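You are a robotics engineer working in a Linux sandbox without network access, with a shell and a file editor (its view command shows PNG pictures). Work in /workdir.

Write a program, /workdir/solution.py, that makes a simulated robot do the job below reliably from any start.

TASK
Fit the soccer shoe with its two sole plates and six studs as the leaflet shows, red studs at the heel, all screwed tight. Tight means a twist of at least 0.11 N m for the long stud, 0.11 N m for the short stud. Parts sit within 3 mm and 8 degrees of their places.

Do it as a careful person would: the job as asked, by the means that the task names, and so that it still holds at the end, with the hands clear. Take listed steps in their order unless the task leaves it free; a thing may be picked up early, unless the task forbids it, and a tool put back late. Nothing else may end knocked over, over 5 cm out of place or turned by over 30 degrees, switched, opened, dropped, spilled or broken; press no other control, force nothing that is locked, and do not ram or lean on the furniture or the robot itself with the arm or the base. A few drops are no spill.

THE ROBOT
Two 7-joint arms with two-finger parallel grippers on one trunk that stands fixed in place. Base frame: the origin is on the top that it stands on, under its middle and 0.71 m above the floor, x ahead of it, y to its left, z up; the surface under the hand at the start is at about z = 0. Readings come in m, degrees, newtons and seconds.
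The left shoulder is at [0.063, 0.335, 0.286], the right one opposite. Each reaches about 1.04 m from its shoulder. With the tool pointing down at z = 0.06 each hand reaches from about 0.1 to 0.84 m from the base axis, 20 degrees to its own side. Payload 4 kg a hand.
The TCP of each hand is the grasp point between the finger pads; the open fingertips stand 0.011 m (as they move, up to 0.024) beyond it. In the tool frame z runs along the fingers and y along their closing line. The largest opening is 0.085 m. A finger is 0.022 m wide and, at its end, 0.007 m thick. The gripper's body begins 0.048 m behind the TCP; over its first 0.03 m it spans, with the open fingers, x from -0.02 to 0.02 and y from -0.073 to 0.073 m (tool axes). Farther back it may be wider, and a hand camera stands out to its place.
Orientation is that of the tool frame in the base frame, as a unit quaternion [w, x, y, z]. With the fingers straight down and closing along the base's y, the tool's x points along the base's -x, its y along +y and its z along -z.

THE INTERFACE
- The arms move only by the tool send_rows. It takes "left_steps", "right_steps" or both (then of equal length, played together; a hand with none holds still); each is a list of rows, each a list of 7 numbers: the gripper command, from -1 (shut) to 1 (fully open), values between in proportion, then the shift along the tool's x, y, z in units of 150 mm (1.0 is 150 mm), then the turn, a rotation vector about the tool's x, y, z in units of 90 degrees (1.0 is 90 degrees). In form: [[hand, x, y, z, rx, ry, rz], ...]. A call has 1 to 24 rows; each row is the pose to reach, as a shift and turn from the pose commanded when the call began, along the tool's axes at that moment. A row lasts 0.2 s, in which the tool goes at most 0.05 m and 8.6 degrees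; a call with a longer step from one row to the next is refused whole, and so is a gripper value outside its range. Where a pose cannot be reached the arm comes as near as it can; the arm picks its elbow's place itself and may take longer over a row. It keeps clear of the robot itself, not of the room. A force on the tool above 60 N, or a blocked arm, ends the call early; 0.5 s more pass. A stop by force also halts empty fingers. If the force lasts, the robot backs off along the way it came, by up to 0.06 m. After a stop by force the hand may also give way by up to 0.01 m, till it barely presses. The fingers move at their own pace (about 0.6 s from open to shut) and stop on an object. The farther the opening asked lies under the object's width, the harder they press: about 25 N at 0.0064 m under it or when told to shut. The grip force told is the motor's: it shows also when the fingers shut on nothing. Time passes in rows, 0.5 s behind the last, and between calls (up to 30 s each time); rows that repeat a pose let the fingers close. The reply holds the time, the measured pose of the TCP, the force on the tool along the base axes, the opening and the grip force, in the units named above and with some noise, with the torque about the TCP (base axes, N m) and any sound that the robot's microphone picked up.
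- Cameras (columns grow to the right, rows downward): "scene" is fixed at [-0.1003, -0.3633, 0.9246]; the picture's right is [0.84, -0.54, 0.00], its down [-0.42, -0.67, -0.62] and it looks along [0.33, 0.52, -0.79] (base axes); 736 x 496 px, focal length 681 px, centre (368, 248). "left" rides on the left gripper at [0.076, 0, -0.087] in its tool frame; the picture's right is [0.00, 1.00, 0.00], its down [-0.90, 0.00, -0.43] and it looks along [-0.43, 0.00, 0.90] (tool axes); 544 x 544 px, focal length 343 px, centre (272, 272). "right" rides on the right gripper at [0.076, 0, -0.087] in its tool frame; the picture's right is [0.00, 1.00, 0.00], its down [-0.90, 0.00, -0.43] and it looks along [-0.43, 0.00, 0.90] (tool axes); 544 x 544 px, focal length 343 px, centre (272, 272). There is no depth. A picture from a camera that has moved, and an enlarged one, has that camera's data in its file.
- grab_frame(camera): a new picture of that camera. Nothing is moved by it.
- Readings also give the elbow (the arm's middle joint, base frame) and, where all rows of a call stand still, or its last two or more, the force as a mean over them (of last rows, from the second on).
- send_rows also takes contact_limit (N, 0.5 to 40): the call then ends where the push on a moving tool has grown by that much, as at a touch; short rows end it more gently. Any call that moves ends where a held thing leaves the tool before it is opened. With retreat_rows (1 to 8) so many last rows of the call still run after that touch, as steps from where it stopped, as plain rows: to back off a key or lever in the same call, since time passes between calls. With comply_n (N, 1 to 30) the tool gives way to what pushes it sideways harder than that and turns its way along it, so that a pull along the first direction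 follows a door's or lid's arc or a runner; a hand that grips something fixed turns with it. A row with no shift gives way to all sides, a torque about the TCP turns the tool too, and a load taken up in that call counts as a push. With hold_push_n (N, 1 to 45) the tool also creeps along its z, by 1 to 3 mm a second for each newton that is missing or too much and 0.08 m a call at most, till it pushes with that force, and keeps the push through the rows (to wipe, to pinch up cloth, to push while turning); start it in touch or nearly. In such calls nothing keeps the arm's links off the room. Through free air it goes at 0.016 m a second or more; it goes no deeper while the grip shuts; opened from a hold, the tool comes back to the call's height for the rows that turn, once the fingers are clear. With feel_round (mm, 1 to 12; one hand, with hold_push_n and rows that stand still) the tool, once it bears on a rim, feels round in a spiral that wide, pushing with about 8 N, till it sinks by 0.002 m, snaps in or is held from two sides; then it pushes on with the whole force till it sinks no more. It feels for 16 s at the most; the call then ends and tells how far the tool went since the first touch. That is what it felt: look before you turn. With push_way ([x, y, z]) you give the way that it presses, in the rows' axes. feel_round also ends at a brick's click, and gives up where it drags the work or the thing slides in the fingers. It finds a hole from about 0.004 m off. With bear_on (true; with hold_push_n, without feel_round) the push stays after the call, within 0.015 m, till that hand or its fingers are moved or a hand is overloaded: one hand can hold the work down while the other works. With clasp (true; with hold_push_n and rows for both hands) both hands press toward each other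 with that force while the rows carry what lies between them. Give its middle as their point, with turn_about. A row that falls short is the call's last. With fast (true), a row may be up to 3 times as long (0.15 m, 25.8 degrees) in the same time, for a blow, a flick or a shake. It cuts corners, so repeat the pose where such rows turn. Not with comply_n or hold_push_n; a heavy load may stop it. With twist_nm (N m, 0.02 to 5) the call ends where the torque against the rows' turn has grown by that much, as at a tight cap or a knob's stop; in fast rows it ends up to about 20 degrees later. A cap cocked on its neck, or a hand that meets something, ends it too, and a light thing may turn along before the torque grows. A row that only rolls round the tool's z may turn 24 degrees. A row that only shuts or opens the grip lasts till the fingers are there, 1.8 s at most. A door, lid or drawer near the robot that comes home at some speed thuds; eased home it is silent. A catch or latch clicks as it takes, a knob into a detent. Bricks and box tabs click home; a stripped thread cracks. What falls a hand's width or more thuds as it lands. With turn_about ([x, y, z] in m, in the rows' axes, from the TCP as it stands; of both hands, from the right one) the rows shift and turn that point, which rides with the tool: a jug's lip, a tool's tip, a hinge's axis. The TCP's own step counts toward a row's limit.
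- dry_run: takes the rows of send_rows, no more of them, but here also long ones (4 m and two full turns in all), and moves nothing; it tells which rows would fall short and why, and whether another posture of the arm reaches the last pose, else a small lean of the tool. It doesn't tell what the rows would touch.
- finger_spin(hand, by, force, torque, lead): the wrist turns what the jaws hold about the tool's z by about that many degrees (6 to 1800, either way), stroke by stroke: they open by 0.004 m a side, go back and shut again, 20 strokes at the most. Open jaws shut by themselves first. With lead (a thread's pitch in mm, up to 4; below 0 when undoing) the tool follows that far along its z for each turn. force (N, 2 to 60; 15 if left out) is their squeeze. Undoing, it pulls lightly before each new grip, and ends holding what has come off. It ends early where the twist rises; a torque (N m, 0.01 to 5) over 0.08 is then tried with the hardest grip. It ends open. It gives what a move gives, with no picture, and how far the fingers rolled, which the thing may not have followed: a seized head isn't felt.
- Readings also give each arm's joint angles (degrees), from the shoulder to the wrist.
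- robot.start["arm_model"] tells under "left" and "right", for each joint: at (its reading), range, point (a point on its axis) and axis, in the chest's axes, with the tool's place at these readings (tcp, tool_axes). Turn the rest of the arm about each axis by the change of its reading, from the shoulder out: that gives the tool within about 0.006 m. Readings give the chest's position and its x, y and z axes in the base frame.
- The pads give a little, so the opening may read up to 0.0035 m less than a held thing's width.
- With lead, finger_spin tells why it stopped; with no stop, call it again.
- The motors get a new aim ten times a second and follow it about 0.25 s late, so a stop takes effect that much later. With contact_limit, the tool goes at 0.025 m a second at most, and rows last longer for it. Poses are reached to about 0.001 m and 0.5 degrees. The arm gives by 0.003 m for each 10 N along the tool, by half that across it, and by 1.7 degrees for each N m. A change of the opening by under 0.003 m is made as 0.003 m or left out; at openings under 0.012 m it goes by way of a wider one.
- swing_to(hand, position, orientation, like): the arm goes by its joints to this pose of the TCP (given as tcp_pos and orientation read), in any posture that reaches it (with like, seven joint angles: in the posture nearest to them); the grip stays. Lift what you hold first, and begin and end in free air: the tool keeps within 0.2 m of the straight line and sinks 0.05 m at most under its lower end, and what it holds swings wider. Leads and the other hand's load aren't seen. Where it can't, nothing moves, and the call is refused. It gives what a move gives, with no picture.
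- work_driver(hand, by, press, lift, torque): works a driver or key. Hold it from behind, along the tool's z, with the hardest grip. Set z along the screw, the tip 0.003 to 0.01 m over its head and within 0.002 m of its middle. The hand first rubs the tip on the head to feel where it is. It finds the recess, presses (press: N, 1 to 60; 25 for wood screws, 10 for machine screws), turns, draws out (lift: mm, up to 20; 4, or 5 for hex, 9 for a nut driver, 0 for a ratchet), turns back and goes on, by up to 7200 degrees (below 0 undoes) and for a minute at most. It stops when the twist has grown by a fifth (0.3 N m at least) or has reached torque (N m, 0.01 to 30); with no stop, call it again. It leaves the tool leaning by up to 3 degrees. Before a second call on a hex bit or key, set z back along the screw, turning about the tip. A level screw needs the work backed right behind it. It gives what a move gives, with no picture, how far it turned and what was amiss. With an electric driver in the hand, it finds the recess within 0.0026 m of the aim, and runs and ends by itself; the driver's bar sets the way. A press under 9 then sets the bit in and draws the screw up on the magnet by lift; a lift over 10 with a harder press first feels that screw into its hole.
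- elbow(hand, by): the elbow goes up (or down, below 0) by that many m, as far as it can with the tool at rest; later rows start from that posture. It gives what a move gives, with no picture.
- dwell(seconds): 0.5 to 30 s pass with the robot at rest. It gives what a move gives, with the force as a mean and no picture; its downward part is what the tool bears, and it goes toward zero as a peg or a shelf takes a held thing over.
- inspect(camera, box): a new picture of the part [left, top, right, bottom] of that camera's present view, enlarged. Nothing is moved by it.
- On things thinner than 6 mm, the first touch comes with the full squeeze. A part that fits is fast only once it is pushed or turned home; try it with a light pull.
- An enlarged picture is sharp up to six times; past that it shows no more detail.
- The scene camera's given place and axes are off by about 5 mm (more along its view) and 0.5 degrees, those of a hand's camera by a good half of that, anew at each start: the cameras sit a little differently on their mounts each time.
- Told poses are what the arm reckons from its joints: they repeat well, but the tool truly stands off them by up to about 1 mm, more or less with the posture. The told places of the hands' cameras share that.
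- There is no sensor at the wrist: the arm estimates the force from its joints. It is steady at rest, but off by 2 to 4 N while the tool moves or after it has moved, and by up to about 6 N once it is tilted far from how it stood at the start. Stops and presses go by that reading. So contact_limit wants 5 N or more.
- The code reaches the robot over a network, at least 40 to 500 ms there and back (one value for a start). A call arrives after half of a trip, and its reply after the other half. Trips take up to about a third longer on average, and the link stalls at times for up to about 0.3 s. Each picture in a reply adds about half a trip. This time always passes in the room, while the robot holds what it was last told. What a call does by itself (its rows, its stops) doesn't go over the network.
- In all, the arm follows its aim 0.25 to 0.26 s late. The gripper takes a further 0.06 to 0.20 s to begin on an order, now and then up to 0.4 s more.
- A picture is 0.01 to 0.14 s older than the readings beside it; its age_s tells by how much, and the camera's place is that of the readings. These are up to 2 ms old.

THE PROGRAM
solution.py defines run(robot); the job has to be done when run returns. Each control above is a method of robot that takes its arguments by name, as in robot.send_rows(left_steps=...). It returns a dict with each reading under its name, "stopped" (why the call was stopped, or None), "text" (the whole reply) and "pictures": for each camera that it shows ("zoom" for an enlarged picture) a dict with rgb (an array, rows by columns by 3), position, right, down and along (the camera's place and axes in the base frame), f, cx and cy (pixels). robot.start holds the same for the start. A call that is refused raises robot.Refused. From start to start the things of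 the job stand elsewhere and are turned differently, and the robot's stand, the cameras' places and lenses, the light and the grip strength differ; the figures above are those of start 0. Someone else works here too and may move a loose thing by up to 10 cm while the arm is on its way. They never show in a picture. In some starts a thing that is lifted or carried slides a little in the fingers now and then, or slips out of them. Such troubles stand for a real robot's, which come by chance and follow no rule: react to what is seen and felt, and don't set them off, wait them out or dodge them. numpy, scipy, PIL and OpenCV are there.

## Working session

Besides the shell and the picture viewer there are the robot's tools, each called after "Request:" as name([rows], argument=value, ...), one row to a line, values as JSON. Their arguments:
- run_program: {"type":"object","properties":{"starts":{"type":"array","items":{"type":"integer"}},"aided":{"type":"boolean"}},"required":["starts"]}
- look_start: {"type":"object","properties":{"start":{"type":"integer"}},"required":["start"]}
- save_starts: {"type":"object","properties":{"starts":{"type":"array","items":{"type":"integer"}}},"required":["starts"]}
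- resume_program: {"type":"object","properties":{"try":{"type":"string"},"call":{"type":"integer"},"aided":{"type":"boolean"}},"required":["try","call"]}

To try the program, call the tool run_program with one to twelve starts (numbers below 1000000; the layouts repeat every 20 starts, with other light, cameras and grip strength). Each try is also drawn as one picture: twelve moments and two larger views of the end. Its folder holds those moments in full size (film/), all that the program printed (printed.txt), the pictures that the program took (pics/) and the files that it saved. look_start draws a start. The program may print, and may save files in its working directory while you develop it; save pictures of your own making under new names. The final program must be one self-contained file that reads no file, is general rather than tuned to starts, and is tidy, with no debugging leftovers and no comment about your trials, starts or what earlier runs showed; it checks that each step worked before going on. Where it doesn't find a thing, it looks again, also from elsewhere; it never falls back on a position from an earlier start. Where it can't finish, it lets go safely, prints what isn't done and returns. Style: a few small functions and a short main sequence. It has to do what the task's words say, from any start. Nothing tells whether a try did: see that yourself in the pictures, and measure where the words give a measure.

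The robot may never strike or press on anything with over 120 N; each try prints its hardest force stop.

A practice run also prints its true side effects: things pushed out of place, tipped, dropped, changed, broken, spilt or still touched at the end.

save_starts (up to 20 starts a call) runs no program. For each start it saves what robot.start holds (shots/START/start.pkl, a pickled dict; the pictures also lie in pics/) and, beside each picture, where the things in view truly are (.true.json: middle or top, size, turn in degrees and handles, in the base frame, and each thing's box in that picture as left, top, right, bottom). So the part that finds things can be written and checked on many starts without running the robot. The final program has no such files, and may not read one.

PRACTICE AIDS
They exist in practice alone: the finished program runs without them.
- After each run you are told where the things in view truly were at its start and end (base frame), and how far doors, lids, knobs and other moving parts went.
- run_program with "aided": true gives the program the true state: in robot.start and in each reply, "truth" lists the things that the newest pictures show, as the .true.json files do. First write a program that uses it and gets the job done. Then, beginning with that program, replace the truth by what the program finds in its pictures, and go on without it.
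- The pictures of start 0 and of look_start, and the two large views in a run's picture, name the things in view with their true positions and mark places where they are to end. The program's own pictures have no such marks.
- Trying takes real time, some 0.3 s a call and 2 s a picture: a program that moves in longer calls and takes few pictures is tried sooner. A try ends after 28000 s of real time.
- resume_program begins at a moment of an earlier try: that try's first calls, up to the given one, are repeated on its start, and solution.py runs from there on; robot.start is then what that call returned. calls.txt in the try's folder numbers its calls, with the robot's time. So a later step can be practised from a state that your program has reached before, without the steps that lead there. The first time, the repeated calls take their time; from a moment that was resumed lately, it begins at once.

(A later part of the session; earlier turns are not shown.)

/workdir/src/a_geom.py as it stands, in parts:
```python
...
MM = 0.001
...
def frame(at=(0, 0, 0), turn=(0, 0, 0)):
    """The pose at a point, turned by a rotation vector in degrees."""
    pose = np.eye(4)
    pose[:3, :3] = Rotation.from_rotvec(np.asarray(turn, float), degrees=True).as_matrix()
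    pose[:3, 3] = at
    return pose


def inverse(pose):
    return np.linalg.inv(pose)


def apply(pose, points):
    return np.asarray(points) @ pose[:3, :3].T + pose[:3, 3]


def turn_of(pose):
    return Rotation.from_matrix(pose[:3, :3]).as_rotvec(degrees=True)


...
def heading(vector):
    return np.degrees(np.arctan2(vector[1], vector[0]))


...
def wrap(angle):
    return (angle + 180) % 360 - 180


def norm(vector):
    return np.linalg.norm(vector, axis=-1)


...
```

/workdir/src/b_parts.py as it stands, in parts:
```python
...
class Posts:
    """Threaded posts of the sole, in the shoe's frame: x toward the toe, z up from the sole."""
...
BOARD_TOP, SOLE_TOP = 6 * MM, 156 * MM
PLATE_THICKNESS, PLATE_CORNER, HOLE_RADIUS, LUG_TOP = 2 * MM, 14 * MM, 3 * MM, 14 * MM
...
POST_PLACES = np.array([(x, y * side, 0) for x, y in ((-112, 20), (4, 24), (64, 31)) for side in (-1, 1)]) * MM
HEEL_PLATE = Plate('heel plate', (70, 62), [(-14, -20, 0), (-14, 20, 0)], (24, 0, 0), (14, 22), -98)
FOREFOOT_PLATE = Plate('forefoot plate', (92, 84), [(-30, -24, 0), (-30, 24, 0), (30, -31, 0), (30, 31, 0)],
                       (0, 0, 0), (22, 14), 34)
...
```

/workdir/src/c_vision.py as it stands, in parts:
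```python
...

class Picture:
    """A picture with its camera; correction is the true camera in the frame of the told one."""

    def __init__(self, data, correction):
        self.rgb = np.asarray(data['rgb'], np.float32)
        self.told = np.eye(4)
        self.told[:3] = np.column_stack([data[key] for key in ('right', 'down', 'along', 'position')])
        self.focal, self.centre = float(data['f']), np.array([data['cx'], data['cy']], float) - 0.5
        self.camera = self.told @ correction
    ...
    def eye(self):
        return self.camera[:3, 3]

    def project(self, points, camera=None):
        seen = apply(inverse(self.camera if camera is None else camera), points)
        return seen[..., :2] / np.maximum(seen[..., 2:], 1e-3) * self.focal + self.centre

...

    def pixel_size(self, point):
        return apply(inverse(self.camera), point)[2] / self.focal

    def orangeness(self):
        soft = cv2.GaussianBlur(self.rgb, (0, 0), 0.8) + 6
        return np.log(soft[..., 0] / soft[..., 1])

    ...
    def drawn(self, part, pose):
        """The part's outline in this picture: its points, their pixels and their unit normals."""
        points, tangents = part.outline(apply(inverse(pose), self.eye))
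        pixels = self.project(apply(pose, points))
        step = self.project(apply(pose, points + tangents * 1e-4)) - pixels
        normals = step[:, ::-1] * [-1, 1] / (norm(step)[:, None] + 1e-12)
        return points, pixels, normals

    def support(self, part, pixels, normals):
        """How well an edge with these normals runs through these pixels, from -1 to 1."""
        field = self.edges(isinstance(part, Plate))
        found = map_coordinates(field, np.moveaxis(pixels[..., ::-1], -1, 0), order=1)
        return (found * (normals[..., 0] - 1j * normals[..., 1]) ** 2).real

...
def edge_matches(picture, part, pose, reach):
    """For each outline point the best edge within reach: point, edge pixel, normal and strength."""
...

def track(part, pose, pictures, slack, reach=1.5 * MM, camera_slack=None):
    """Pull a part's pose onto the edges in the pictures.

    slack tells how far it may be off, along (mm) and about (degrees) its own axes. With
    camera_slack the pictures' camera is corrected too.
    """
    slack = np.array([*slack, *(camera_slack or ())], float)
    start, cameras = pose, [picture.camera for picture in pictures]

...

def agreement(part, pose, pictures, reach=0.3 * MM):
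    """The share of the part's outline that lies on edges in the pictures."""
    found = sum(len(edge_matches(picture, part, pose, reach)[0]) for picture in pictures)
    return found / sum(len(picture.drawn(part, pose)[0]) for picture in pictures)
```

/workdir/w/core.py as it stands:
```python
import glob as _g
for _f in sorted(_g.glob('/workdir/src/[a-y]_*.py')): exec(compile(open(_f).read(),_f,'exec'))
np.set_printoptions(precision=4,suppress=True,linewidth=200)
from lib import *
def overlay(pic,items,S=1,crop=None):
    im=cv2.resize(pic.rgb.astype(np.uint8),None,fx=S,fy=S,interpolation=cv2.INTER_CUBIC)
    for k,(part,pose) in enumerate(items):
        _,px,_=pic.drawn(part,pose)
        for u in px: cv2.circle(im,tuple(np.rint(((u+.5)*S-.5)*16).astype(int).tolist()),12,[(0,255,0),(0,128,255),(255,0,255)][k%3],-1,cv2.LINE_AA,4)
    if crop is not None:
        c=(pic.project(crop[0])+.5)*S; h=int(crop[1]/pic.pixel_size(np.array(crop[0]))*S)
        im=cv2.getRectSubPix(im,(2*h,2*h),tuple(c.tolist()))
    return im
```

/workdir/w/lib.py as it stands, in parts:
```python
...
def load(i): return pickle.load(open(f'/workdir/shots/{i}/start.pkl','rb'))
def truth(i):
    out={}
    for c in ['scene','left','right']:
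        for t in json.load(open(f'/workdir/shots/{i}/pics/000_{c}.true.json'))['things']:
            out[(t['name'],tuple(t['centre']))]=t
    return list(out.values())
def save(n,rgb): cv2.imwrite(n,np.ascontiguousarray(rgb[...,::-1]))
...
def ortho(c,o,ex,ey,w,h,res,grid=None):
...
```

```bash
cd /workdir; cut -c1-420 runs/006_start0/printed.txt
```

```text
[9.1] park right p=[0.2907, -0.56, 0.3311] q=[0.0, 0.708, -0.706, 0.0] F=[0.0, 2.4, 0.3] T=[-0.25, 0.11, -0.08] w=0.0853 g=0.0 j=[-13.3, 1.9, 33.3, 100.4, -1.0, 78.0, -43.0] stop=None []
[11.1]  left p=[0.3417, 0.1003, 0.2997] q=[0.0, -0.001, 1.0, 0.001] F=[0.5, 1.2, 0.3] T=[-0.18, 0.05, 0.01] w=0.0853 g=0.0 j=[35.3, 8.8, -4.5, 98.4, 0.8, 72.9, 140.0] stop=None []
   mount [ 76.4019  -0.7738 -86.7019] [-19.9377 -19.9643  88.47  ] err [-0.3  0.3 -0.3] [-0.1146  0.     -0.1146] wt -139.96925980463976
[14.9]  left p=[0.3425, 0.0999, 0.3001] q=[0.001, -0.574, 0.819, 0.001] F=[-0.2, 1.0, 0.1] T=[-0.03, -0.08, -0.06] w=0.0853 g=0.1 j=[40.1, 8.7, 1.2, 98.4, -0.1, 72.9, 71.1] stop=None []
   mount [ 76.1451  -0.2381 -87.4126] [-19.8424 -19.9543  88.4081] err [ 0.5 -0.1  0.1] [-0.0281 -0.1596 -0.0497] wt -69.96925980463976
[18.7]  left p=[0.3424, 0.0998, 0.3005] q=[0.001, 0.94, -0.342, 0.001] F=[-0.2, 0.6, 0.7] T=[0.01, -0.1, -0.17] w=0.0853 g=0.0 j=[44.8, 8.5, 6.9, 98.5, -1.1, 73.0, 2.4] stop=None []
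   mount [ 76.5826  -0.5075 -86.9047] [-20.0637 -20.1053  88.4595] err [ 0.4 -0.2  0.5] [-0.0685  0.1468 -0.0142] wt 0.030740195360237976
[22.5]  left p=[0.3417, 0.1008, 0.3] q=[0.0, 0.966, 0.257, -0.002] F=[0.1, 0.3, -0.6] T=[-0.09, 0.01, -0.04] w=0.0853 g=0.0 j=[53.4, 8.5, 17.1, 99.0, -2.8, 73.0, -65.5] stop=None []
   mount [ 76.3676  -0.4173 -86.9956] [-20.0048 -19.9317  88.4447] err [-0.3  0.8  0. ] [ 0.0593 -0.2215  0.2036] wt 70.03074019536024
[24.7]  left p=[0.3418, 0.1598, 0.2996] q=[0.0, 0.965, 0.261, -0.001] F=[-0.1, 0.2, 0.4] T=[-0.02, -0.1, -0.11] w=0.0853 g=0.0 j=[48.7, 3.8, 19.3, 104.2, -1.5, 72.2, -59.2] stop=None []
   mount [ 76.2913  -0.115  -86.8475] [-19.9277 -20.049   88.4336] err [-0.2 -0.2 -0.4] [ 0.0297 -0.1107 -0.2689] wt 62.016441678595584
[27.1]  left p=[0.3418, 0.0389, 0.2999] q=[0.001, 0.966, 0.257, 0.003] F=[-0.9, -0.9, 0.1] T=[0.19, -0.3, -0.04] w=0.0853 g=0.0 j=[56.2, 13.8, 13.2, 92.1, -3.0, 74.2, -72.3] stop=None []
   mount [ 76.9069  -0.9787 -87.3986] [-20.06   -20.0726  88.3229] err [-0.2 -1.1 -0.1] [-0.1997  0.3025  0.2036] wt 76.52659462730912
[31.0]  left p=[0.342, 0.0405, 0.24] q=[0.001, 0.939, -0.343, -0.002] F=[-0.5, 0.9, 0.9] T=[-0.03, -0.07, 0.0] w=0.0853 g=0.0 j=[47.6, 16.8, 2.8, 99.4, -1.2, 63.9, -4.3] stop=None []
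   mount [ 75.9613  -0.6769 -87.2364] [-19.9788 -19.8471  88.3076] err [0.  0.5 0. ] [-0.1861 -0.1762  0.1327] wt 6.5265946273091515
[33.6]  left p=[0.3417, 0.2004, 0.2403] q=[0.0, 0.94, -0.341, 0.001] F=[-0.7, 0.7, -0.2] T=[-0.09, -0.17, 0.0] w=0.0853 g=0.0 j=[32.3, 4.8, 8.4, 114.9, -0.7, 60.3, 16.4] stop=None []
   mount [ 76.6791   0.1253 -87.1561] [-19.8963 -20.1821  88.3651] err [-0.3  0.4  0.3] [ 0.0392  0.1077 -0.1219] wt -14.261074402304189
[38.2]  left p=[0.3416, 0.1996, 0.24] q=[0.0, -0.34, 0.94, 0.003] F=[-0.4, 1.5, 0.1] T=[-0.22, -0.04, -0.05] w=0.0853 g=0.0 j=[25.0, 5.2, 0.2, 114.4, 0.2, 60.6, 115.3] stop=None []
   mount [ 76.3237  -0.7596 -87.0617] [-19.9504 -19.8832  88.275 ] err [-0.4 -0.4  0. ] [-0.3232 -0.1176  0.2297] wt -114.26107440230419
[40.9]  left p=[0.3427, 0.0399, 0.2406] q=[-0.001, -0.342, 0.94, -0.002] F=[-0.8, 1.7, 0.3] T=[-0.15, -0.17, 0.05] w=0.0853 g=0.0 j=[42.2, 17.0, -4.1, 99.2, 1.1, 63.7, 93.4] stop=None []
   mount [ 76.4671  -0.8478 -87.05  ] [-19.8999 -19.9761  88.3354] err [ 0.7 -0.1  0.6] [0.1761 0.186  0.0142] wt -93.47340537269088
[43.5]  left p=[0.3413, 0.0997, 0.3804] q=[0.0, -0.345, 0.938, 0.0] F=[-0.9, 1.2, 0.9] T=[-0.15, -0.13, -0.13] w=0.0853 g=0.0 j=[36.3, 6.8, -3.2, 85.7, 0.4, 87.4, 100.0] stop=None []
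   mount [ 76.3466  -0.6971 -86.8   ] [-20.0625 -20.0054  88.3348] err [-0.7 -0.3  0.4] [-0.      0.     -0.3874] wt -99.96925980463976
[46.8]  left p=[0.3424, 0.1007, 0.2802] q=[-0.123, -0.696, 0.697, -0.121] F=[-0.4, -0.2, 1.2] T=[0.13, -0.1, 0.12] w=0.0853 g=0.1 j=[26.9, 3.3, 3.8, 112.1, -21.9, 58.5, 77.4] stop=None []
   mount [ 76.4898  -0.405  -87.194 ] [-19.8488 -20.0254  88.4302] err [0.4 0.7 0.2] [-0.1737 -0.1296  0.0517] wt -49.96925980463976
[49.6]  left p=[0.342, 0.0992, 0.2796] q=[-0.095, 0.702, -0.7, -0.089] F=[-0.3, 2.4, 0.1] T=[-0.25, -0.13, -0.07] w=0.0853 g=0.0 j=[48.6, 17.0, 1.0, 93.4, 10.2, 80.6, 39.7] stop=None []
   mount [ 75.9401  -0.7027 -86.9351] [-19.9976 -19.915   88.4875] err [ 0.  -0.8 -0.4] [ 0.4609  0.0463 -0.2242] wt -49.96925980463976
[53.2]  left p=[0.2187, 0.0009, 0.1004] q=[-0.003, -0.501, 0.865, 0.001] F=[-1.4, 1.9, 0.2] T=[-0.16, -0.34, -0.1] w=0.0853 g=0.1 j=[57.4, 26.1, -8.5, 118.4, 5.8, 35.9, 50.1] stop=None []
[54.3] open left p=[0.2191, 0.0008, 0.1003] q=[-0.003, -0.501, 0.865, 0.001] F=[-1.6, 1.9, 0.0] T=[-0.18, -0.34, -0.09] w=0.0853 g=0.1 j=[57.3, 26.1, -8.5, 118.4, 5.9, 35.9, 50.1] stop=None []
[59.2] touch left p=[0.2202, 0.0001, 0.0169] q=[-0.001, -0.501, 0.865, 0.0] F=[-0.2, 0.6, 1.4] T=[0.01, -0.03, -0.01] w=0.0853 g=0.0 j=[59.8, 37.6, -5.5, 121.8, 9.3, 20.9, 46.9] stop=stopped in row 13 (left hand): the force on the tool changed by as much as was asked; the commanded pose now lies on the row's line, as far along as the tool got ["stopped in row 13 (left hand): the force on the tool changed by as much a
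[60.8] still left p=[0.2202, 0.0001, 0.0169] q=[-0.001, -0.501, 0.865, 0.0] F=[-0.4, 0.9, 1.2] T=[0.01, -0.04, 0.0] w=0.0853 g=0.2 j=[59.8, 37.6, -5.5, 121.8, 9.3, 20.9, 46.9] stop=None []
[61.8] up left p=[0.2195, 0.0003, 0.0504] q=[-0.001, -0.501, 0.865, -0.002] F=[0.1, 0.7, -0.5] T=[0.05, 0.0, -0.12] w=0.0853 g=0.1 j=[58.7, 32.7, -7.2, 121.0, 8.7, 26.5, 47.3] stop=None []
[63.3] open left p=[0.2198, 0.0002, 0.0499] q=[0.0, -0.499, 0.867, -0.001] F=[0.2, 0.6, -0.2] T=[0.06, -0.01, -0.12] w=0.0295 g=0.1 j=[58.5, 32.9, -7.3, 120.9, 8.8, 26.6, 47.7] stop=None []
[66.9] touch left p=[0.2199, -0.0007, 0.0298] q=[0.0, -0.499, 0.866, 0.0] F=[-0.5, 1.0, -0.5] T=[-0.06, -0.09, -0.03] w=0.0295 g=0.1 j=[59.2, 35.8, -6.5, 121.3, 9.5, 23.3, 46.9] stop=stopped in row 8 (left hand): the force on the tool changed by as much as was asked; the commanded pose now lies on the row's line, as far along as the tool got ["stopped in row 8 (left hand): the force on the tool changed by as much as 
[68.4] still left p=[0.22, -0.0008, 0.0298] q=[-0.001, -0.499, 0.866, -0.001] F=[-0.3, 1.0, -0.9] T=[-0.07, -0.1, -0.04] w=0.0295 g=0.1 j=[59.2, 35.8, -6.5, 121.3, 9.5, 23.3, 46.9] stop=None []
[69.5] up left p=[0.2196, 0.0007, 0.05] q=[0.003, -0.504, 0.864, 0.002] F=[-1.0, 0.4, -0.5] T=[-0.04, -0.17, -0.14] w=0.0295 g=0.1 j=[59.1, 32.9, -7.0, 120.6, 9.1, 27.2, 46.4] stop=None []
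[70.9] open left p=[0.2195, 0.0004, 0.0496] q=[0.004, -0.503, 0.864, 0.002] F=[-0.6, 0.7, -0.3] T=[-0.07, -0.11, -0.15] w=0.0 g=19.7 j=[59.2, 33.0, -7.0, 120.6, 9.2, 27.2, 46.4] stop=None []
[74.8] touch left p=[0.2197, -0.0002, 0.0301] q=[0.0, -0.499, 0.866, 0.0] F=[-0.3, 1.8, 0.8] T=[-0.18, -0.08, 0.0] w=0.0 g=20.2 j=[59.0, 35.8, -6.8, 121.3, 9.9, 23.4, 46.5] stop=stopped in row 9 (left hand): the force on the tool changed by as much as was asked; the commanded pose now lies on the row's line, as far along as the tool got ["stopped in row 9 (left hand): the force on the tool changed by as much as was a
[76.3] still left p=[0.2199, -0.0004, 0.0301] q=[0.0, -0.499, 0.866, 0.0] F=[0.0, 1.5, 0.1] T=[-0.19, -0.08, 0.01] w=0.0 g=20.2 j=[59.0, 35.8, -6.8, 121.3, 9.9, 23.4, 46.5] stop=None []
[77.4] up left p=[0.2204, 0.0005, 0.0503] q=[-0.001, -0.499, 0.866, 0.0] F=[-0.5, 1.2, 0.5] T=[-0.14, -0.07, -0.18] w=0.0 g=20.6 j=[58.0, 32.9, -7.9, 120.8, 9.4, 26.8, 47.1] stop=None []
{'stopped': None, 'text': "left hand would fall short: row 2, 3 (row 2: the arm would meet the robot's body; short by 0.047 m and 0.0 degrees; no clear posture reaches the last pose from here)", 'left hand would fall short': "row 2, 3 (row 2: the arm would meet the robot's body; short by 0.047 m and 0.0 degrees; no clear posture reaches the last pose from here)", 'truth': [{'name': 'heel plate', 'centre': [0.353, 0.3
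{'stopped': None, 'text': 'left hand would fall short: row 4 (row 4: joint 4 at its end (1 is at the shoulder); short by 0.172 m and 0.0 degrees; another posture of the arm reaches the last pose)', 'left hand would fall short': 'row 4 (row 4: joint 4 at its end (1 is at the shoulder); short by 0.172 m and 0.0 degrees; another posture of the arm reaches the last pose)', 'truth': [{'name': 'heel plate', 'centre': [0.35
{'stopped': None, 'text': 'every row is in reach', 'every row is in reach': '', 'truth': [{'name': 'heel plate', 'centre': [0.353, 0.33, 0.013], 'size': [0.07, 0.062, 0.014], 'yaw': -14.0, 'tilt': 0, 'foot_top_z': [0.006, 0.02]}, {'name': 'clamped soccer shoe', 'centre': [0.342, 0.1, 0.086], 'size': [0.295, 0.11, 0.16], 'yaw': -90.0, 'tilt': 0, 'foot_top_z': [0.006, 0.166]}, {'name': 'forefoot plate', 'centre': [0.30
{'stopped': None, 'text': "left hand would fall short: row 3 (row 3: the arm would meet the robot's body; short by 0.116 m and 0.0 degrees; no clear posture reaches the last pose from here; it does with the tool turned by [0.0, 15.0, 0.0] degrees about the base axes)", 'left hand would fall short': "row 3 (row 3: the arm would meet the robot's body; short by 0.116 m and 0.0 degrees; no clear posture reaches the last 
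[89.3] park left p=[0.2911, 0.5597, 0.3315] q=[-0.002, 0.708, 0.707, 0.002] F=[0.3, -0.6, -0.3] T=[0.2, -0.08, -0.11] w=0.0853 g=0.0 j=[-7.4, 1.7, 39.0, 100.7, -0.8, 77.8, -43.3] stop=None []
[98.4]  right p=[0.342, 0.1005, 0.3] q=[-0.001, -0.002, 1.0, 0.001] F=[0.3, 1.7, 0.1] T=[-0.25, -0.1, -0.17] w=0.0853 g=0.1 j=[42.8, 31.1, -24.8, 68.7, 12.5, 82.7, 114.2] stop=None []
   mount [ 76.3745  -0.1218 -86.4481] [-20.057  -20.0158  88.491 ] err [0.  0.5 0. ] [-0.1146  0.1146 -0.2292] wt 122.70188259562633
[102.2]  right p=[0.3418, 0.0997, 0.3001] q=[0.0, 0.576, 0.817, -0.001] F=[1.1, 1.9, 1.0] T=[-0.22, 0.2, -0.09] w=0.0853 g=0.0 j=[50.9, 29.4, -10.0, 69.0, 4.9, 82.1, 49.3] stop=None []
   mount [ 75.9661   0.0232 -86.5878] [-19.9615 -20.0546  88.3327] err [-0.2 -0.3  0.1] [ 0.0939 -0.0658  0.3691] wt 52.7018825956263
[106.1]  right p=[0.3422, 0.0997, 0.2993] q=[0.0, 0.939, 0.343, -0.001] F=[0.6, 1.5, -0.4] T=[-0.12, 0.13, -0.06] w=0.0853 g=0.0 j=[60.0, 28.8, 6.0, 69.6, -2.9, 81.8, -14.2] stop=None []
   mount [ 76.2521  -0.2505 -86.6433] [-19.9808 -19.8941  88.3651] err [ 0.2 -0.3 -0.7] [ 0.0392 -0.1077 -0.1327] wt -17.2981174043737
[109.9]  right p=[0.3422, 0.1001, 0.3006] q=[-0.002, 0.966, -0.26, 0.003] F=[0.4, 0.9, 0.7] T=[-0.09, 0.06, -0.06] w=0.0853 g=0.0 j=[68.4, 29.1, 20.4, 70.1, -9.6, 82.1, -79.2] stop=None []
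   mount [ 76.2378  -0.3084 -86.6383] [-20.0209 -19.9252  88.2713] err [0.2 0.1 0.6] [0.3102 0.2726 0.1285] wt -87.29811740437373
[112.2]  right p=[0.3417, 0.1597, 0.2995] q=[0.003, 0.966, -0.26, 0.001] F=[0.6, 0.8, 0.4] T=[-0.07, 0.11, -0.1] w=0.0853 g=0.0 j=[69.8, 37.3, 21.4, 56.2, -12.5, 88.7, -82.3] stop=None []
   mount [ 76.3736   0.2458 -86.6339] [-19.9957 -20.0498  88.3142] err [-0.3 -0.3 -0.5] [-0.3023  0.1996  0.1285] wt -90.57186733826876
[114.7]  right p=[0.3421, 0.0402, 0.2998] q=[-0.001, 0.966, -0.259, -0.002] F=[-0.2, 1.6, 1.3] T=[-0.25, -0.05, -0.2] w=0.0853 g=0.1 j=[66.9, 22.5, 22.0, 80.8, -8.7, 78.3, -74.6] stop=None []
   mount [ 76.2618  -0.3557 -86.6346] [-20.0236 -20.0106  88.3419] err [ 0.1  0.2 -0.2] [ 0.0514 -0.251   0.0178] wt -83.31664495180763
[118.6]  right p=[0.3428, 0.04, 0.2396] q=[0.001, 0.938, 0.345, 0.002] F=[0.1, 1.6, 1.6] T=[-0.31, 0.11, -0.22] w=0.0853 g=0.1 j=[57.5, 24.4, 7.2, 88.2, -3.0, 67.5, -9.3] stop=None []
   mount [ 76.1369  -0.1624 -86.868 ] [-19.8901 -19.9894  88.3894] err [ 0.8  0.  -0.4] [-0.1862  0.1763 -0.3874] wt -13.316644951807632
[121.2]  right p=[0.3425, 0.2003, 0.2399] q=[-0.001, 0.94, 0.34, -0.001] F=[0.1, 0.6, 0.7] T=[-0.16, -0.03, -0.16] w=0.0853 g=0.1 j=[64.2, 43.3, 5.7, 54.5, -4.2, 82.4, -19.7] stop=None []
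   mount [ 76.0772  -0.3085 -87.1909] [-19.8805 -20.0324  88.3394] err [ 0.5  0.3 -0.1] [ 0.1469 -0.0685  0.2297] wt -22.44022704839159
[125.9]  right p=[0.342, 0.1999, 0.2405] q=[0.001, 0.339, 0.941, 0.002] F=[-0.8, 1.5, 0.4] T=[-0.24, -0.16, -0.11] w=0.0853 g=0.2 j=[55.6, 44.1, -15.0, 54.3, 10.5, 82.4, 72.5] stop=None []
   mount [ 76.2394   0.3196 -86.6395] [-19.8889 -20.0022  88.5256] err [ 0.  -0.1  0.5] [-0.2545 -0.0293 -0.3764] wt 77.55977295160841
[128.6]  right p=[0.3411, 0.0398, 0.2404] q=[0.001, 0.344, 0.939, -0.001] F=[-0.4, 0.6, 0.4] T=[-0.09, -0.06, -0.07] w=0.0853 g=0.0 j=[41.0, 25.7, -17.5, 87.3, 8.2, 68.3, 79.8] stop=None []
   mount [ 76.2689  -0.1202 -86.7959] [-19.9211 -20.0276  88.3594] err [-0.9 -0.2  0.4] [ 0.0685 -0.1469  0.2403] wt 86.68335504819237
[131.2]  right p=[0.3419, 0.0997, 0.3798] q=[0.001, 0.345, 0.939, -0.001] F=[-0.6, 0.0, 1.5] T=[0.04, -0.19, -0.05] w=0.0853 g=0.0 j=[47.8, 30.0, -18.3, 54.5, 9.2, 96.9, 77.1] stop=None []
   mount [ 76.4213  -0.3929 -86.696 ] [-19.9005 -19.9983  88.2642] err [-0.1 -0.3 -0.2] [ 0.0685 -0.1468  0.3479] wt 82.70188259562633
[134.4]  right p=[0.3421, 0.1004, 0.2801] q=[-0.127, 0.694, 0.698, 0.123] F=[-0.2, -0.3, 1.7] T=[-0.15, 0.11, -0.16] w=0.0853 g=0.0 j=[39.9, 19.6, -11.7, 91.8, -11.3, 53.9, 45.3] stop=None []
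   mount [ 76.5473  -0.3196 -86.6798] [-20.0465 -20.0236  88.3337] err [0.1 0.4 0.1] [ 0.3755  0.3633 -0.2629] wt 32.7018825956263
[137.2]  right p=[0.3419, 0.1006, 0.2803] q=[0.093, 0.702, 0.7, -0.093] F=[-0.3, 1.3, 0.4] T=[-0.27, -0.05, -0.01] w=0.0853 g=0.1 j=[59.1, 40.3, -4.3, 55.0, 9.8, 98.3, 27.5] stop=None []
   mount [ 76.3769  -0.3465 -86.9219] [-20.0665 -19.9604  88.2777] err [-0.1  0.6  0.3] [ 0.0212 -0.1143  0.1607] wt 32.7018825956263
[140.7]  right p=[0.2197, 0.1597, 0.1002] q=[0.001, 0.499, 0.866, 0.0] F=[1.7, 1.3, 1.9] T=[-0.06, 0.27, -0.12] w=0.0853 g=0.0 j=[64.2, 41.1, -12.8, 88.5, 10.8, 51.7, 39.4] stop=None []
[141.8] open right p=[0.2199, 0.1594, 0.1006] q=[0.001, 0.499, 0.866, 0.0] F=[1.5, 1.2, 1.8] T=[-0.05, 0.24, -0.09] w=0.0853 g=0.1 j=[64.1, 41.0, -12.8, 88.6, 10.9, 51.6, 39.5] stop=None []
[145.4] touch right p=[0.2201, 0.1599, 0.0304] q=[-0.004, 0.499, 0.866, -0.001] F=[0.4, 0.3, 3.5] T=[-0.07, 0.21, -0.07] w=0.0853 g=0.3 j=[64.3, 47.6, -12.0, 91.2, 12.5, 42.5, 38.4] stop=stopped in row 8 (right hand): the force on the tool changed by as much as was asked; the commanded pose now lies on the row's line, as far along as the tool got ["stopped in row 8 (right hand): the force on the tool changed by as mu
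[146.9] still right p=[0.22, 0.1601, 0.0305] q=[-0.003, 0.499, 0.866, 0.0] F=[0.2, 0.5, 3.2] T=[-0.06, 0.2, -0.07] w=0.0853 g=0.3 j=[64.3, 47.5, -11.9, 91.3, 12.5, 42.4, 38.3] stop=None []
[148.1] up right p=[0.2194, 0.1595, 0.0502] q=[0.001, 0.499, 0.866, -0.001] F=[0.2, 1.3, 0.1] T=[-0.09, -0.03, -0.09] w=0.0853 g=0.0 j=[64.6, 45.6, -12.2, 90.7, 12.4, 45.1, 38.1] stop=None []
[149.7] open right p=[0.2195, 0.1595, 0.0498] q=[0.001, 0.499, 0.866, -0.001] F=[0.1, 1.3, 0.2] T=[-0.08, -0.03, -0.09] w=0.031 g=0.1 j=[64.6, 45.7, -12.1, 90.7, 12.4, 45.1, 38.1] stop=None []
[153.4] touch right p=[0.2209, 0.1606, 0.0294] q=[0.001, 0.499, 0.866, 0.0] F=[-0.5, 1.7, 2.8] T=[-0.24, -0.02, 0.03] w=0.031 g=0.0 j=[64.7, 47.7, -11.8, 91.1, 13.1, 42.5, 37.8] stop=stopped in row 9 (right hand): the force on the tool changed by as much as was asked; the commanded pose now lies on the row's line, as far along as the tool got ["stopped in row 9 (right hand): the force on the tool changed by as much a
[154.9] still right p=[0.2209, 0.1606, 0.0295] q=[0.001, 0.499, 0.866, 0.0] F=[-0.7, 1.5, 2.5] T=[-0.24, -0.04, 0.04] w=0.031 g=0.1 j=[64.7, 47.7, -11.7, 91.1, 13.1, 42.5, 37.8] stop=None []
[156.0] up right p=[0.2198, 0.159, 0.0503] q=[0.0, 0.499, 0.866, 0.001] F=[0.6, 1.3, -0.1] T=[-0.25, 0.09, -0.18] w=0.031 g=0.0 j=[64.3, 45.5, -12.4, 91.0, 12.7, 44.8, 38.0] stop=None []
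[157.4] open right p=[0.2194, 0.1594, 0.0499] q=[-0.003, 0.499, 0.867, 0.001] F=[-0.3, 1.1, 0.7] T=[-0.22, -0.08, -0.02] w=0.0 g=20.3 j=[63.9, 45.6, -12.7, 91.0, 12.4, 44.6, 38.4] stop=None []
[161.0] touch right p=[0.2202, 0.1603, 0.0301] q=[0.0, 0.5, 0.866, 0.001] F=[-0.2, 0.9, 2.2] T=[-0.11, 0.09, 0.02] w=0.0 g=19.8 j=[64.6, 47.6, -11.9, 91.2, 13.3, 42.4, 37.4] stop=stopped in row 8 (right hand): the force on the tool changed by as much as was asked; the commanded pose now lies on the row's line, as far along as the tool got ["stopped in row 8 (right hand): the force on the tool changed by as much as wa
[162.5] still right p=[0.2202, 0.1604, 0.0301] q=[0.001, 0.5, 0.866, 0.002] F=[-0.1, 1.0, 1.8] T=[-0.1, 0.09, 0.02] w=0.0 g=20.3 j=[64.7, 47.7, -11.9, 91.2, 13.3, 42.4, 37.4] stop=None []
[163.6] up right p=[0.2199, 0.1598, 0.0498] q=[0.001, 0.5, 0.866, -0.002] F=[0.0, 1.9, 0.4] T=[-0.38, -0.06, -0.14] w=0.0 g=20.3 j=[64.2, 45.8, -12.6, 90.5, 12.7, 45.3, 37.8] stop=None []
{'stopped': None, 'text': "right hand would fall short: row 2, 3 (row 2: the arm would meet the robot's body; short by 0.052 m and 0.0 degrees; no clear posture reaches the last pose from here)", 'right hand would fall short': "row 2, 3 (row 2: the arm would meet the robot's body; short by 0.052 m and 0.0 degrees; no clear posture reaches the last pose from here)", 'truth': [{'name': 'heel plate', 'centre': [0.353, 0
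{'stopped': None, 'text': 'right hand would fall short: row 5 (row 5: joint 4 at its end (1 is at the shoulder); short by 0.166 m and 0.0 degrees; another posture of the arm reaches the last pose)', 'right hand would fall short': 'row 5 (row 5: joint 4 at its end (1 is at the shoulder); short by 0.166 m and 0.0 degrees; another posture of the arm reaches the last pose)', 'truth': [{'name': 'heel plate', 'centre': [0.
{'stopped': None, 'text': 'every row is in reach', 'every row is in reach': '', 'truth': [{'name': 'heel plate', 'centre': [0.353, 0.33, 0.013], 'size': [0.07, 0.062, 0.014], 'yaw': -14.0, 'tilt': 0, 'foot_top_z': [0.006, 0.02]}, {'name': 'clamped soccer shoe', 'centre': [0.342, 0.1, 0.086], 'size': [0.295, 0.11, 0.16], 'yaw': -90.0, 'tilt': 0, 'foot_top_z': [0.006, 0.166]}, {'name': 'forefoot plate', 'centre': [0.30
{'stopped': None, 'text': "right hand would fall short: row 4 (row 4: the arm would meet the robot's body; short by 0.12 m and 0.0 degrees; no clear posture reaches the last pose from here; it does with the tool turned by [0.0, 15.0, 0.0] degrees about the base axes)", 'right hand would fall short': "row 4 (row 4: the arm would meet the robot's body; short by 0.12 m and 0.0 degrees; no clear posture reaches the last 
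[175.4] park right p=[0.2924, -0.5597, 0.3317] q=[0.004, 0.709, -0.705, 0.001] F=[0.1, 1.2, 0.8] T=[-0.2, 0.14, -0.11] w=0.0853 g=0.1 j=[1.2, 1.9, 47.9, 100.6, -1.0, 78.0, -42.7] stop=None []
```

```bash
cd /workdir/w; cat > t2.py <<'E'
from core import *
import time
L=pickle.load(open('../runs/006_start0/log.pkl','rb'))
P=Posts(POST_PLACES)
for side in('left','right'):
  D=[l for l in L if l['side']==side]
  for sel in (range(13),[0,1,2,3],[0,2,3,4,5],[0,2,3,4,7,9],[0,2,10,7,9],[0,2,3,11,12]):
    pics=[Picture(D[k]['cam'],np.eye(4)) for k in sel]
    shoe=frame([0.342,0.1,SOLE_TOP],Z*-90)
    for r in (6,1.5):
        shoe=track(P,shoe,pics,(5,5,2,.01,.01,3),r*MM,(2,2,2,.2,.2,.2))
    C=inverse(pics[0].told)@pics[0].camera
    print(side,list(sel),shoe[:3,3]*1000,turn_of(shoe)[2].round(2),C[:3,3]*1000,turn_of(C))
    res=[]
    for l in D:
        p=Picture(l['cam'],C); T=track(P,shoe,[p],(3,3,3,.01,.01,1),2*MM); res.append((T-shoe)[:3,3]*1000)
    print(np.round(res,1).T)
E
python t2.py
```

```text
left [0, 1, 2, 3, 4, 5, 6, 7, 8, 9, 10, 11, 12] [341.976   99.9694 156.5705] -90.04 [-2.1964  2.2627  6.1894] [0.1818 0.2072 0.2402]
[[ 0.  -0.2  0.2  0.  -0.  -0.  -0.   0.2  0.   0.1  0.   0.  -0. ]
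 [ 0.1 -0.  -0.2 -0.   0.   0.2 -0.1  0.1  0.1 -0.2 -0.   0.   0.1]
 [-0.1  0.2  0.1 -0.  -0.3  0.4  0.2 -0.3 -0.3 -0.1  0.1  0.2  0.1]]
left [0, 1, 2, 3] [341.9935  99.9563 158.9309] -89.87 [-2.6901  4.1682  4.1705] [0.3875 0.3278 0.1088]
[[ 0.1 -0.1  0.1 -0.1  0.1 -0.3 -0.3  0.4  0.5  0.2 -0.2 -0.   0.1]
 [ 0.  -0.  -0.1  0.   0.1  0.2  0.3  0.4  0.2 -0.1 -0.2  0.9 -0.4]
 [-0.1  0.1  0.1 -0.  -0.3  0.5  0.1 -0.4 -0.4 -0.1  0.  -0.2  0.1]]
left [0, 2, 3, 4, 5] [341.976   99.9686 158.9862] -90.07 [-2.6113  4.0309  4.0581] [0.3517 0.3032 0.3067]
[[ 0.  -0.2  0.1  0.  -0.  -0.  -0.1  0.1  0.1  0.3 -0.2  0.1 -0. ]
 [ 0.1 -0.  -0.2 -0.1 -0.   0.1  0.2  0.3  0.2 -0.1 -0.   0.9 -0.5]
 [-0.   0.2  0.1  0.  -0.2  0.3  0.1 -0.3 -0.3  0.   0.1 -0.1  0.1]]
left [0, 2, 3, 4, 7, 9] [342.0305  99.9577 160.5999] -89.95 [-2.0273  4.5435  2.5615] [0.3005 0.1785 0.1351]
[[ 0.  -0.2  0.1 -0.1 -0.  -0.2 -0.3  0.1  0.2  0.  -0.  -0.1 -0.1]
 [ 0.1  0.  -0.1 -0.   0.   0.2  0.   0.2  0.2 -0.  -0.2  1.5 -0.9]
 [-0.1  0.2  0.2  0.1 -0.4  0.7  0.2 -0.4 -0.2 -0.   0.1 -0.1  0.1]]
left [0, 2, 10, 7, 9] [342.104   99.9352 160.0496] -89.97 [-2.1459  4.0322  3.2368] [0.2364 0.194  0.1636]
[[ 0.  -0.2 -0.  -0.2 -0.2 -0.3 -0.3  0.   0.1  0.   0.  -0.1 -0.1]
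 [ 0.1  0.1 -0.  -0.   0.   0.2  0.1  0.3  0.2 -0.  -0.   1.3 -0.6]
 [-0.2  0.1  0.  -0.2 -0.5  0.4  0.  -0.5 -0.4 -0.2 -0.  -0.2 -0.1]]
left [0, 2, 3, 11, 12] [342.0237  99.9844 156.5879] -90.01 [-2.4714  2.3818  6.2073] [0.2092 0.265  0.2246]
[[-0.  -0.2  0.1 -0.1 -0.  -0.1 -0.1  0.2  0.1  0.1 -0.   0.  -0. ]
 [ 0.  -0.1 -0.1 -0.   0.   0.2  0.   0.2  0.  -0.3 -0.   0.   0.1]
 [-0.1  0.2  0.1 -0.1 -0.3  0.3  0.1 -0.4 -0.3 -0.1  0.1  0.2  0.1]]
right [0, 1, 2, 3, 4, 5, 6, 7, 8, 9, 10, 11, 12] [341.9787 100.0908 156.2202] -90.05 [-2.8948  3.4022  5.1159] [-0.128  -0.0605  0.0556]
[[ 0.1  0.2  0.1  0.  -0.1 -0.1  0.1 -0.1 -0.2 -0.1 -0.3 -0.  -0. ]
 [ 0.1 -0.2 -0.  -0.  -0.  -0.   0.   0.   0.1 -0.1 -0.  -0.   0.5]
 [ 0.1 -0.   0.   0.1 -0.   0.2 -0.1 -0.4  0.4  0.  -0.1 -0.2  0.7]]
right [0, 1, 2, 3] [343.9751  98.8331 154.7026] -88.6 [-2.9319  3.6625  0.677 ] [0.0304 0.6147 0.3547]
[[ 0.7 -0.3  1.6  0.3  1.  -3.7  1.1  2.8 -1.6  0.9 -0.6  0.6  0.7]
 [-0.1  0.5  0.3 -0.8 -0.3  3.4  1.1  0.6 -0.5  0.6  0.3  2.1  4.9]
 [-0.2  0.7  5.3  2.   1.3 -2.7  5.  -0.8 -3.6 -3.5  0.4  5.7  5.5]]
right [0, 2, 3, 4, 5] [341.8784 100.0969 154.8064] -90.12 [-6.5585  4.6082  2.952 ] [0.2985 0.858  0.1434]
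[[-1.7 -0.1  1.4  1.   1.5  0.9  0.2  0.4 -1.  -1.5 -1.   0.  -0.2]
 [ 0.6  1.5  0.7 -1.1 -1.3 -0.8  1.3  1.2  0.2  0.   2.7  0.8  2.2]
 [ 4.2  3.4  3.2  2.2  4.   2.4  2.8  2.3  4.2  3.7  3.5  3.4  3.4]]
right [0, 2, 3, 4, 7, 9] [341.7167 100.152  154.9844] -90.1 [-1.5159 -0.1838 -1.6623] [-0.5423  0.1695 -0.0568]
[[-0.7  1.4 -0.2  1.   0.3  2.8  2.9  1.4 -1.2 -0.1  0.   0.4  0.3]
 [ 1.5 -0.2 -2.  -1.2 -1.  -4.4  2.3 -0.3  0.8 -0.   0.4 -0.3 -6.8]
 [ 1.4 -1.7 -0.7  2.  -1.5  6.6  5.4  2.6 -1.   1.4 -4.1  0.6 -9.2]]
right [0, 2, 10, 7, 9] [345.0603  99.1999 158.6951] -88.85 [0.3897 1.0668 2.9063] [-0.4974  0.0048 -0.594 ]
[[ 0.4 -0.   0.3  2.1  0.4  0.7  0.2  1.4 -0.4  2.9  2.4  0.7 -0.2]
 [-0.1  0.5 -0.5 -0.8 -0.9 -0.1 -0.4 -0.9 -0.5  0.  -0.1  1.9  3.7]
 [ 1.8 -0.8 -1.   0.4 -1.7  0.4 -1.   0.7  0.1 -6.7 -2.2 -0.6 -0.6]]
right [0, 2, 3, 11, 12] [342.0054 100.1235 156.2142] -90.04 [-2.6806  3.4961  5.1118] [-0.0998 -0.1115  0.0362]
[[ 0.   0.2  0.1  0.  -0.1 -0.   0.1 -0.1 -0.1 -0.1 -0.4 -0.  -0. ]
 [ 0.  -0.2 -0.  -0.1 -0.  -0.1 -0.  -0.   0.1 -0.1 -0.1 -0.   0.5]
 [ 0.  -0.   0.   0.1 -0.1  0.2 -0.1 -0.4  0.4  0.  -0.1 -0.2  0.7]]
```

```bash
cd /workdir/w; cat > t3.py <<'E'
from core import *
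L=pickle.load(open('../runs/006_start0/log.pkl','rb'))
C=frame(np.array([-2.1964,2.2627,6.1894])*MM,[0.1818,0.2072,0.2402])
L5=pickle.load(open('../runs/005_start19/log.pkl','rb')); D={l['tag']:l['cam'] for l in L5}
out=[]
for k,z in(('posts0',0.156),('posts0',0.014),('posts180',0.014)):
    out.append(ortho(D[k],[0.342-0.1,0.05+0.18,z],[0,-1,0],[1,0,0],0.36,0.2,0.0007,0.02))
save('a.png',np.hstack(out))
E
python t3.py
```

```text
(no output)
```

View /workdir/w/a.png

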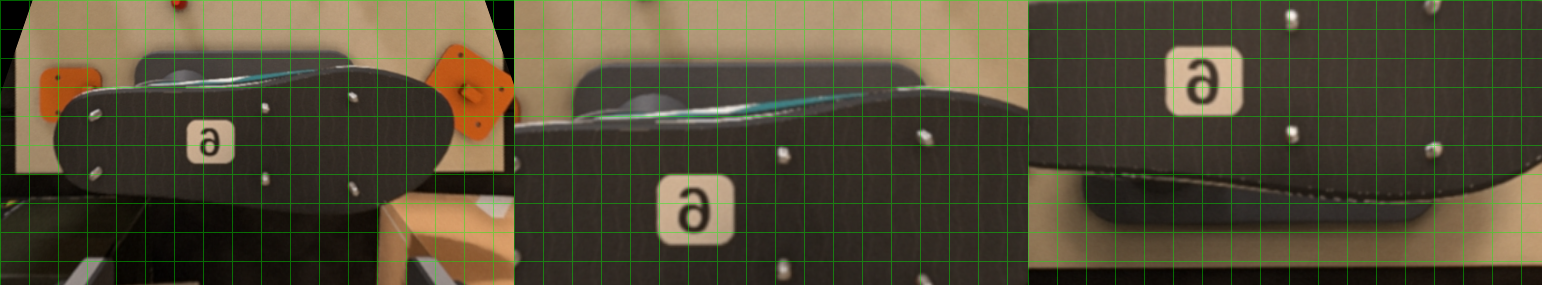

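```bash
cd /workdir/src; python - <<'E'
s=open('c_vision.py').read()
a=s.index("def track(");b=s.index("def agreement(")
s=s[:a]+'''def track(part, pose, pictures, slack, reach=1.5 * MM):
    """Pull a part's pose onto the edges; slack is its play along (mm) and about its own axes."""
    start, values = pose, np.zeros(6)

    def placed(values):
        return start @ frame(values[:3] * slack[:3] * MM, values[3:] * slack[3:])

    def misfit(values, matches, scale):
        now, errors = placed(values), [values]
        for picture, (points, pixels, normals, strength) in zip(pictures, matches):
            off = ((picture.project(apply(now, points)) - pixels) * normals).sum(1)
            off *= picture.pixel_size(start[:3, 3]) / scale
            errors.append(strength * np.sign(off) * np.sqrt(np.log1p(off ** 2)))
        return np.concatenate(errors)

    for share in (1, 0.7, 0.45, 0.3):
        matches = [edge_matches(picture, part, pose, reach * share) for picture in pictures]
        values = least_squares(misfit, values, args=(matches, max(reach * share / 3, 0.15 * MM)), max_nfev=8).x
        pose = placed(values)
    return pose


def search(part, pose, pictures, radius, axes=(X, Y), step=0.4 * MM):
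    """The part shifted along these axes to where its outline has most support, and that support."""
    steps = np.arange(-radius, radius + step / 2, step)
    places = pose[:3, 3] + np.array(list(itertools.product(steps, repeat=len(axes)))) @ np.array(axes)
    scores = sum(picture.scores(part, pose, places, step) for picture in pictures)
    return frame(places[scores.argmax()] - pose[:3, 3]) @ pose, scores.max()


'''+s[b:]
s=s.replace('''    def project(self, points, camera=None):
        seen = apply(inverse(self.camera if camera is None else camera), points)''','''    def project(self, points, camera=None):
        seen = apply(inverse(self.camera if camera is None else camera), points)''')
s=s.replace('''    def pixel_size(self''','''    def level_map(self, image, height, step):
        """An image of this picture laid flat on the bench at this height: the map and its points."""
        grid = np.mgrid[BENCH[0]:BENCH[1]:step, BENCH[2]:BENCH[3]:step, height:height + 1]
        points = np.moveaxis(grid[..., 0], 0, -1)
        pixels = self.project(points).astype(np.float32)
        return cv2.remap(image, pixels, None, cv2.INTER_LINEAR, borderValue=0), points

    def pixel_size(self''')
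s=s.replace('''class Picture:''','''BENCH = (0.0, 0.55, -0.5, 0.55)


class Picture:''')
s=s.replace('''    found = sum(len(edge_matches(picture, part, pose, reach)[0]) for picture in pictures)
    return found / sum(len(picture.drawn(part, pose)[0]) for picture in pictures)''','''    found = sum(len(edge_matches(picture, part, pose, reach)[0]) for picture in pictures)
    return found / sum(len(picture.drawn(part, pose)[0]) for picture in pictures)''')
open('c_vision.py','w').write(s)
E
cat > c_wfind.py <<'E'

# ---------------------------------------------------------------- finding the parts

def bright_spots(picture):
    """Places at the posts' height where the picture shows something small and bright on dark."""
    grey = np.log(picture.rgb.mean(2) + 12)
    flat, points = picture.level_map(grey, SOLE_TOP + 5 * MM, MM)
    around = cv2.medianBlur(np.uint8(flat * 40), 21) / 40
    excess = cv2.GaussianBlur(flat - around, (0, 0), 2)
    rough = cv2.filter2D(np.abs(flat - around), -1, ring_kernel(8, 11))
    strength = excess - 2 * rough
    peaks = np.argwhere((strength == maximum_filter(strength, 11)) & (strength > 0.08))
    peaks = peaks[np.argsort(-strength[tuple(peaks.T)])[:40]]
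    return points[tuple(peaks.T)]


def ring_kernel(inner, outer):
    distance = np.hypot(*np.mgrid[-outer:outer + 1, -outer:outer + 1])
    kernel = (distance >= inner) & (distance <= outer)
    return kernel / kernel.sum()


def find_shoe(picture):
    """The shoe's pose from the pattern of its six posts, or None."""
    spots = bright_spots(picture) @ [1, 1j, 0]
    pattern = POST_PLACES @ [1, 1j, 0]
    best, pose = 2.5 * MM, None
    for (i, j), (a, b) in itertools.product(((0, 5), (1, 4)), itertools.permutations(spots, 2)):
        turn = (b - a) / (pattern[j] - pattern[i])
        if abs(abs(turn) - 1) < 0.07:
            origin = a - turn * pattern[i]
            misses = np.sort(np.abs((origin + turn * pattern)[:, None] - spots).min(1))
            miss = np.minimum(misses, 5 * MM)[2:].mean()
            if miss < best:
                best, pose = miss, frame([origin.real, origin.imag, SOLE_TOP], Z * np.angle(turn, deg=True))
    if pose is None:
        return None
    pose = track(ALL_POSTS, pose, [picture], (3, 3, 6, 0.5, 0.5, 2), 4 * MM)
    pose = track(ALL_POSTS, pose, [picture], (3, 3, 6, 0.5, 0.5, 2), 1.5 * MM)
    return pose if agreement(ALL_POSTS, pose, [picture]) > 0.45 else None


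def solve_camera(pictures, poses):
    """The camera's correction and the one shoe pose that explain the posts in all these views."""
    marks = POST_PLACES + Z * 5 * MM
    seen = [picture.project(apply(pose, marks)) for picture, pose in zip(pictures, poses)]

    def placed(values):
        return (frame(values[:3] * 4 * MM, values[3:6] * 0.3),
                frame([*(poses[0][:2, 3] + values[6:8] * 20 * MM), SOLE_TOP + values[8] * MM],
                      Z * (heading(poses[0][:3, 0]) + values[9] * 5)))

    def misfit(values):
        correction, shoe = placed(values)
        return np.concatenate([values] + [
            (picture.project(apply(shoe, marks), picture.told @ correction) - pixels).ravel()
            * picture.pixel_size(shoe[:3, 3]) / (0.3 * MM) for picture, pixels in zip(pictures, seen)])

    return placed(least_squares(misfit, np.zeros(10), loss='soft_l1').x)


def find_plate(plate, picture, wanted):
    """The pose of a plate that lies on the bench at a wanted place, or None."""
    flat, points = picture.level_map(picture.orangeness(), BOARD_TOP + PLATE_THICKNESS, MM)
    guesses = []
    for level in np.arange(0.25, 1.5, 0.08):
        contours, _ = cv2.findContours(np.uint8(flat > level), cv2.RETR_LIST, cv2.CHAIN_APPROX_SIMPLE)
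        for contour in contours:
            (column, row), sides, angle = cv2.minAreaRect(contour)
            at = points[int(row), int(column)] - Z * PLATE_THICKNESS if min(sides) > 40 else None
            if (at is not None and np.abs(np.sort(sides)[::-1] * MM - plate.size).max() < 6 * MM and wanted(at)
                    and all(norm(at - known) > 3 * MM for known, _ in guesses)):
                guesses.append((at, -angle))
    best, found = 0.75, None
    for (at, angle), quarter in itertools.product(guesses, range(4)):
        pose = search(plate, frame(at, Z * (angle + 90 * quarter)), [picture], 4 * MM, step=0.8 * MM)[0]
        pose = track(plate, pose, [picture], (2, 2, 2, 0.1, 0.1, 3), 3 * MM)
        share = agreement(plate, pose, [picture])
        if share > best:
            best, found = share, pose
    return found

E
python - <<'E'
s=open('/workdir/src/b_parts.py').read()
s=s.replace("HEEL_PLATE = ","ALL_POSTS = Posts(POST_PLACES)\nHEEL_PLATE = ")
open('/workdir/src/b_parts.py','w').write(s)
E
cd ../w; cat > t4.py <<'E'
from core import *
import time
L=pickle.load(open('../runs/006_start0/log.pkl','rb'))
for side in('left','right'):
    D=[l for l in L if l['side']==side]
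    pics=[Picture(D[k]['cam'],np.eye(4)) for k in [0,2,3,11,12]]
    t=time.time();poses=[find_shoe(p) for p in pics];print(time.time()-t)
    for p,T in zip(pics,poses): print(T[:3,3],turn_of(T),agreement(ALL_POSTS,T,[p]))
    C,shoe=solve_camera(pics,poses); print(shoe[:3,3]*1000,turn_of(shoe)[2].round(2),C[:3,3]*1000,turn_of(C))
for i in range(20):
    s=load(i);tr={t['name']:t for t in truth(i)}
    for side in('left','right'):
        p=Picture(s['pictures'][side],np.eye(4)); T=find_shoe(p)
        o=[i,side]
        if T is not None: o+=['shoe',((T[:3,3]-tr['clamped soccer shoe']['centre'])*1000).round(1)[:2],round(wrap(heading(T[:3,0])-tr['clamped soccer shoe']['yaw']),1),round(agreement(ALL_POSTS,T,[p]),2)]
        for pl in(HEEL_PLATE,FOREFOOT_PLATE):
            T=find_plate(pl,p,lambda at:at[0]<0.45)
            if T is not None: o+=[pl.name,((T[:3,3]-tr[pl.name]['centre'])*1000).round(1),round(wrap(heading(T[:3,0])-tr[pl.name]['yaw']),1),round(agreement(pl,T,[p]),2)]
        print(*o)
E
time python t4.py
```

```text
0.8924558162689209
[0.3381 0.1012 0.1612] [  0.3064  -0.8618 -89.9118] 0.8795379537953796
[0.3444 0.0963 0.1615] [  0.2435   0.5331 -89.9327] 0.9106239460370995
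[0.3461 0.1009 0.1614] [ -0.5185   0.3969 -89.8716] 0.900990099009901
[0.3405 0.0979 0.1629] [  0.0987   0.0225 -89.8056] 0.8824561403508772
[0.3406 0.0949 0.1602] [  0.4288   0.0397 -90.014 ] 0.8573743922204214
[342.0147  99.9813 156.6965] -89.99 [-2.3495  2.5453  6.1106] [0.2413 0.2367 0.1957]
0.7567405700683594
[0.3363 0.1032 0.1592] [ -0.0697   0.2535 -89.9865] 0.8672131147540983
[0.3485 0.1015 0.1593] [  0.0381  -0.0714 -89.9144] 0.9039735099337748
[0.3454 0.0945 0.1593] [ -0.0044  -0.053  -89.9483] 0.903010033444816
[0.3451 0.1044 0.1607] [  0.2188   0.1638 -89.9735] 0.8690476190476191Traceback (most recent call last):
  File "/workdir/w/t4.py", line 8, in <module>
    for p,T in zip(pics,poses): print(T[:3,3],turn_of(T),agreement(ALL_POSTS,T,[p]))
                                      ~^^^^^^
TypeError: 'NoneType' object is not subscriptable

real	0m2.257s
user	0m2.191s
sys	0m0.216s
```

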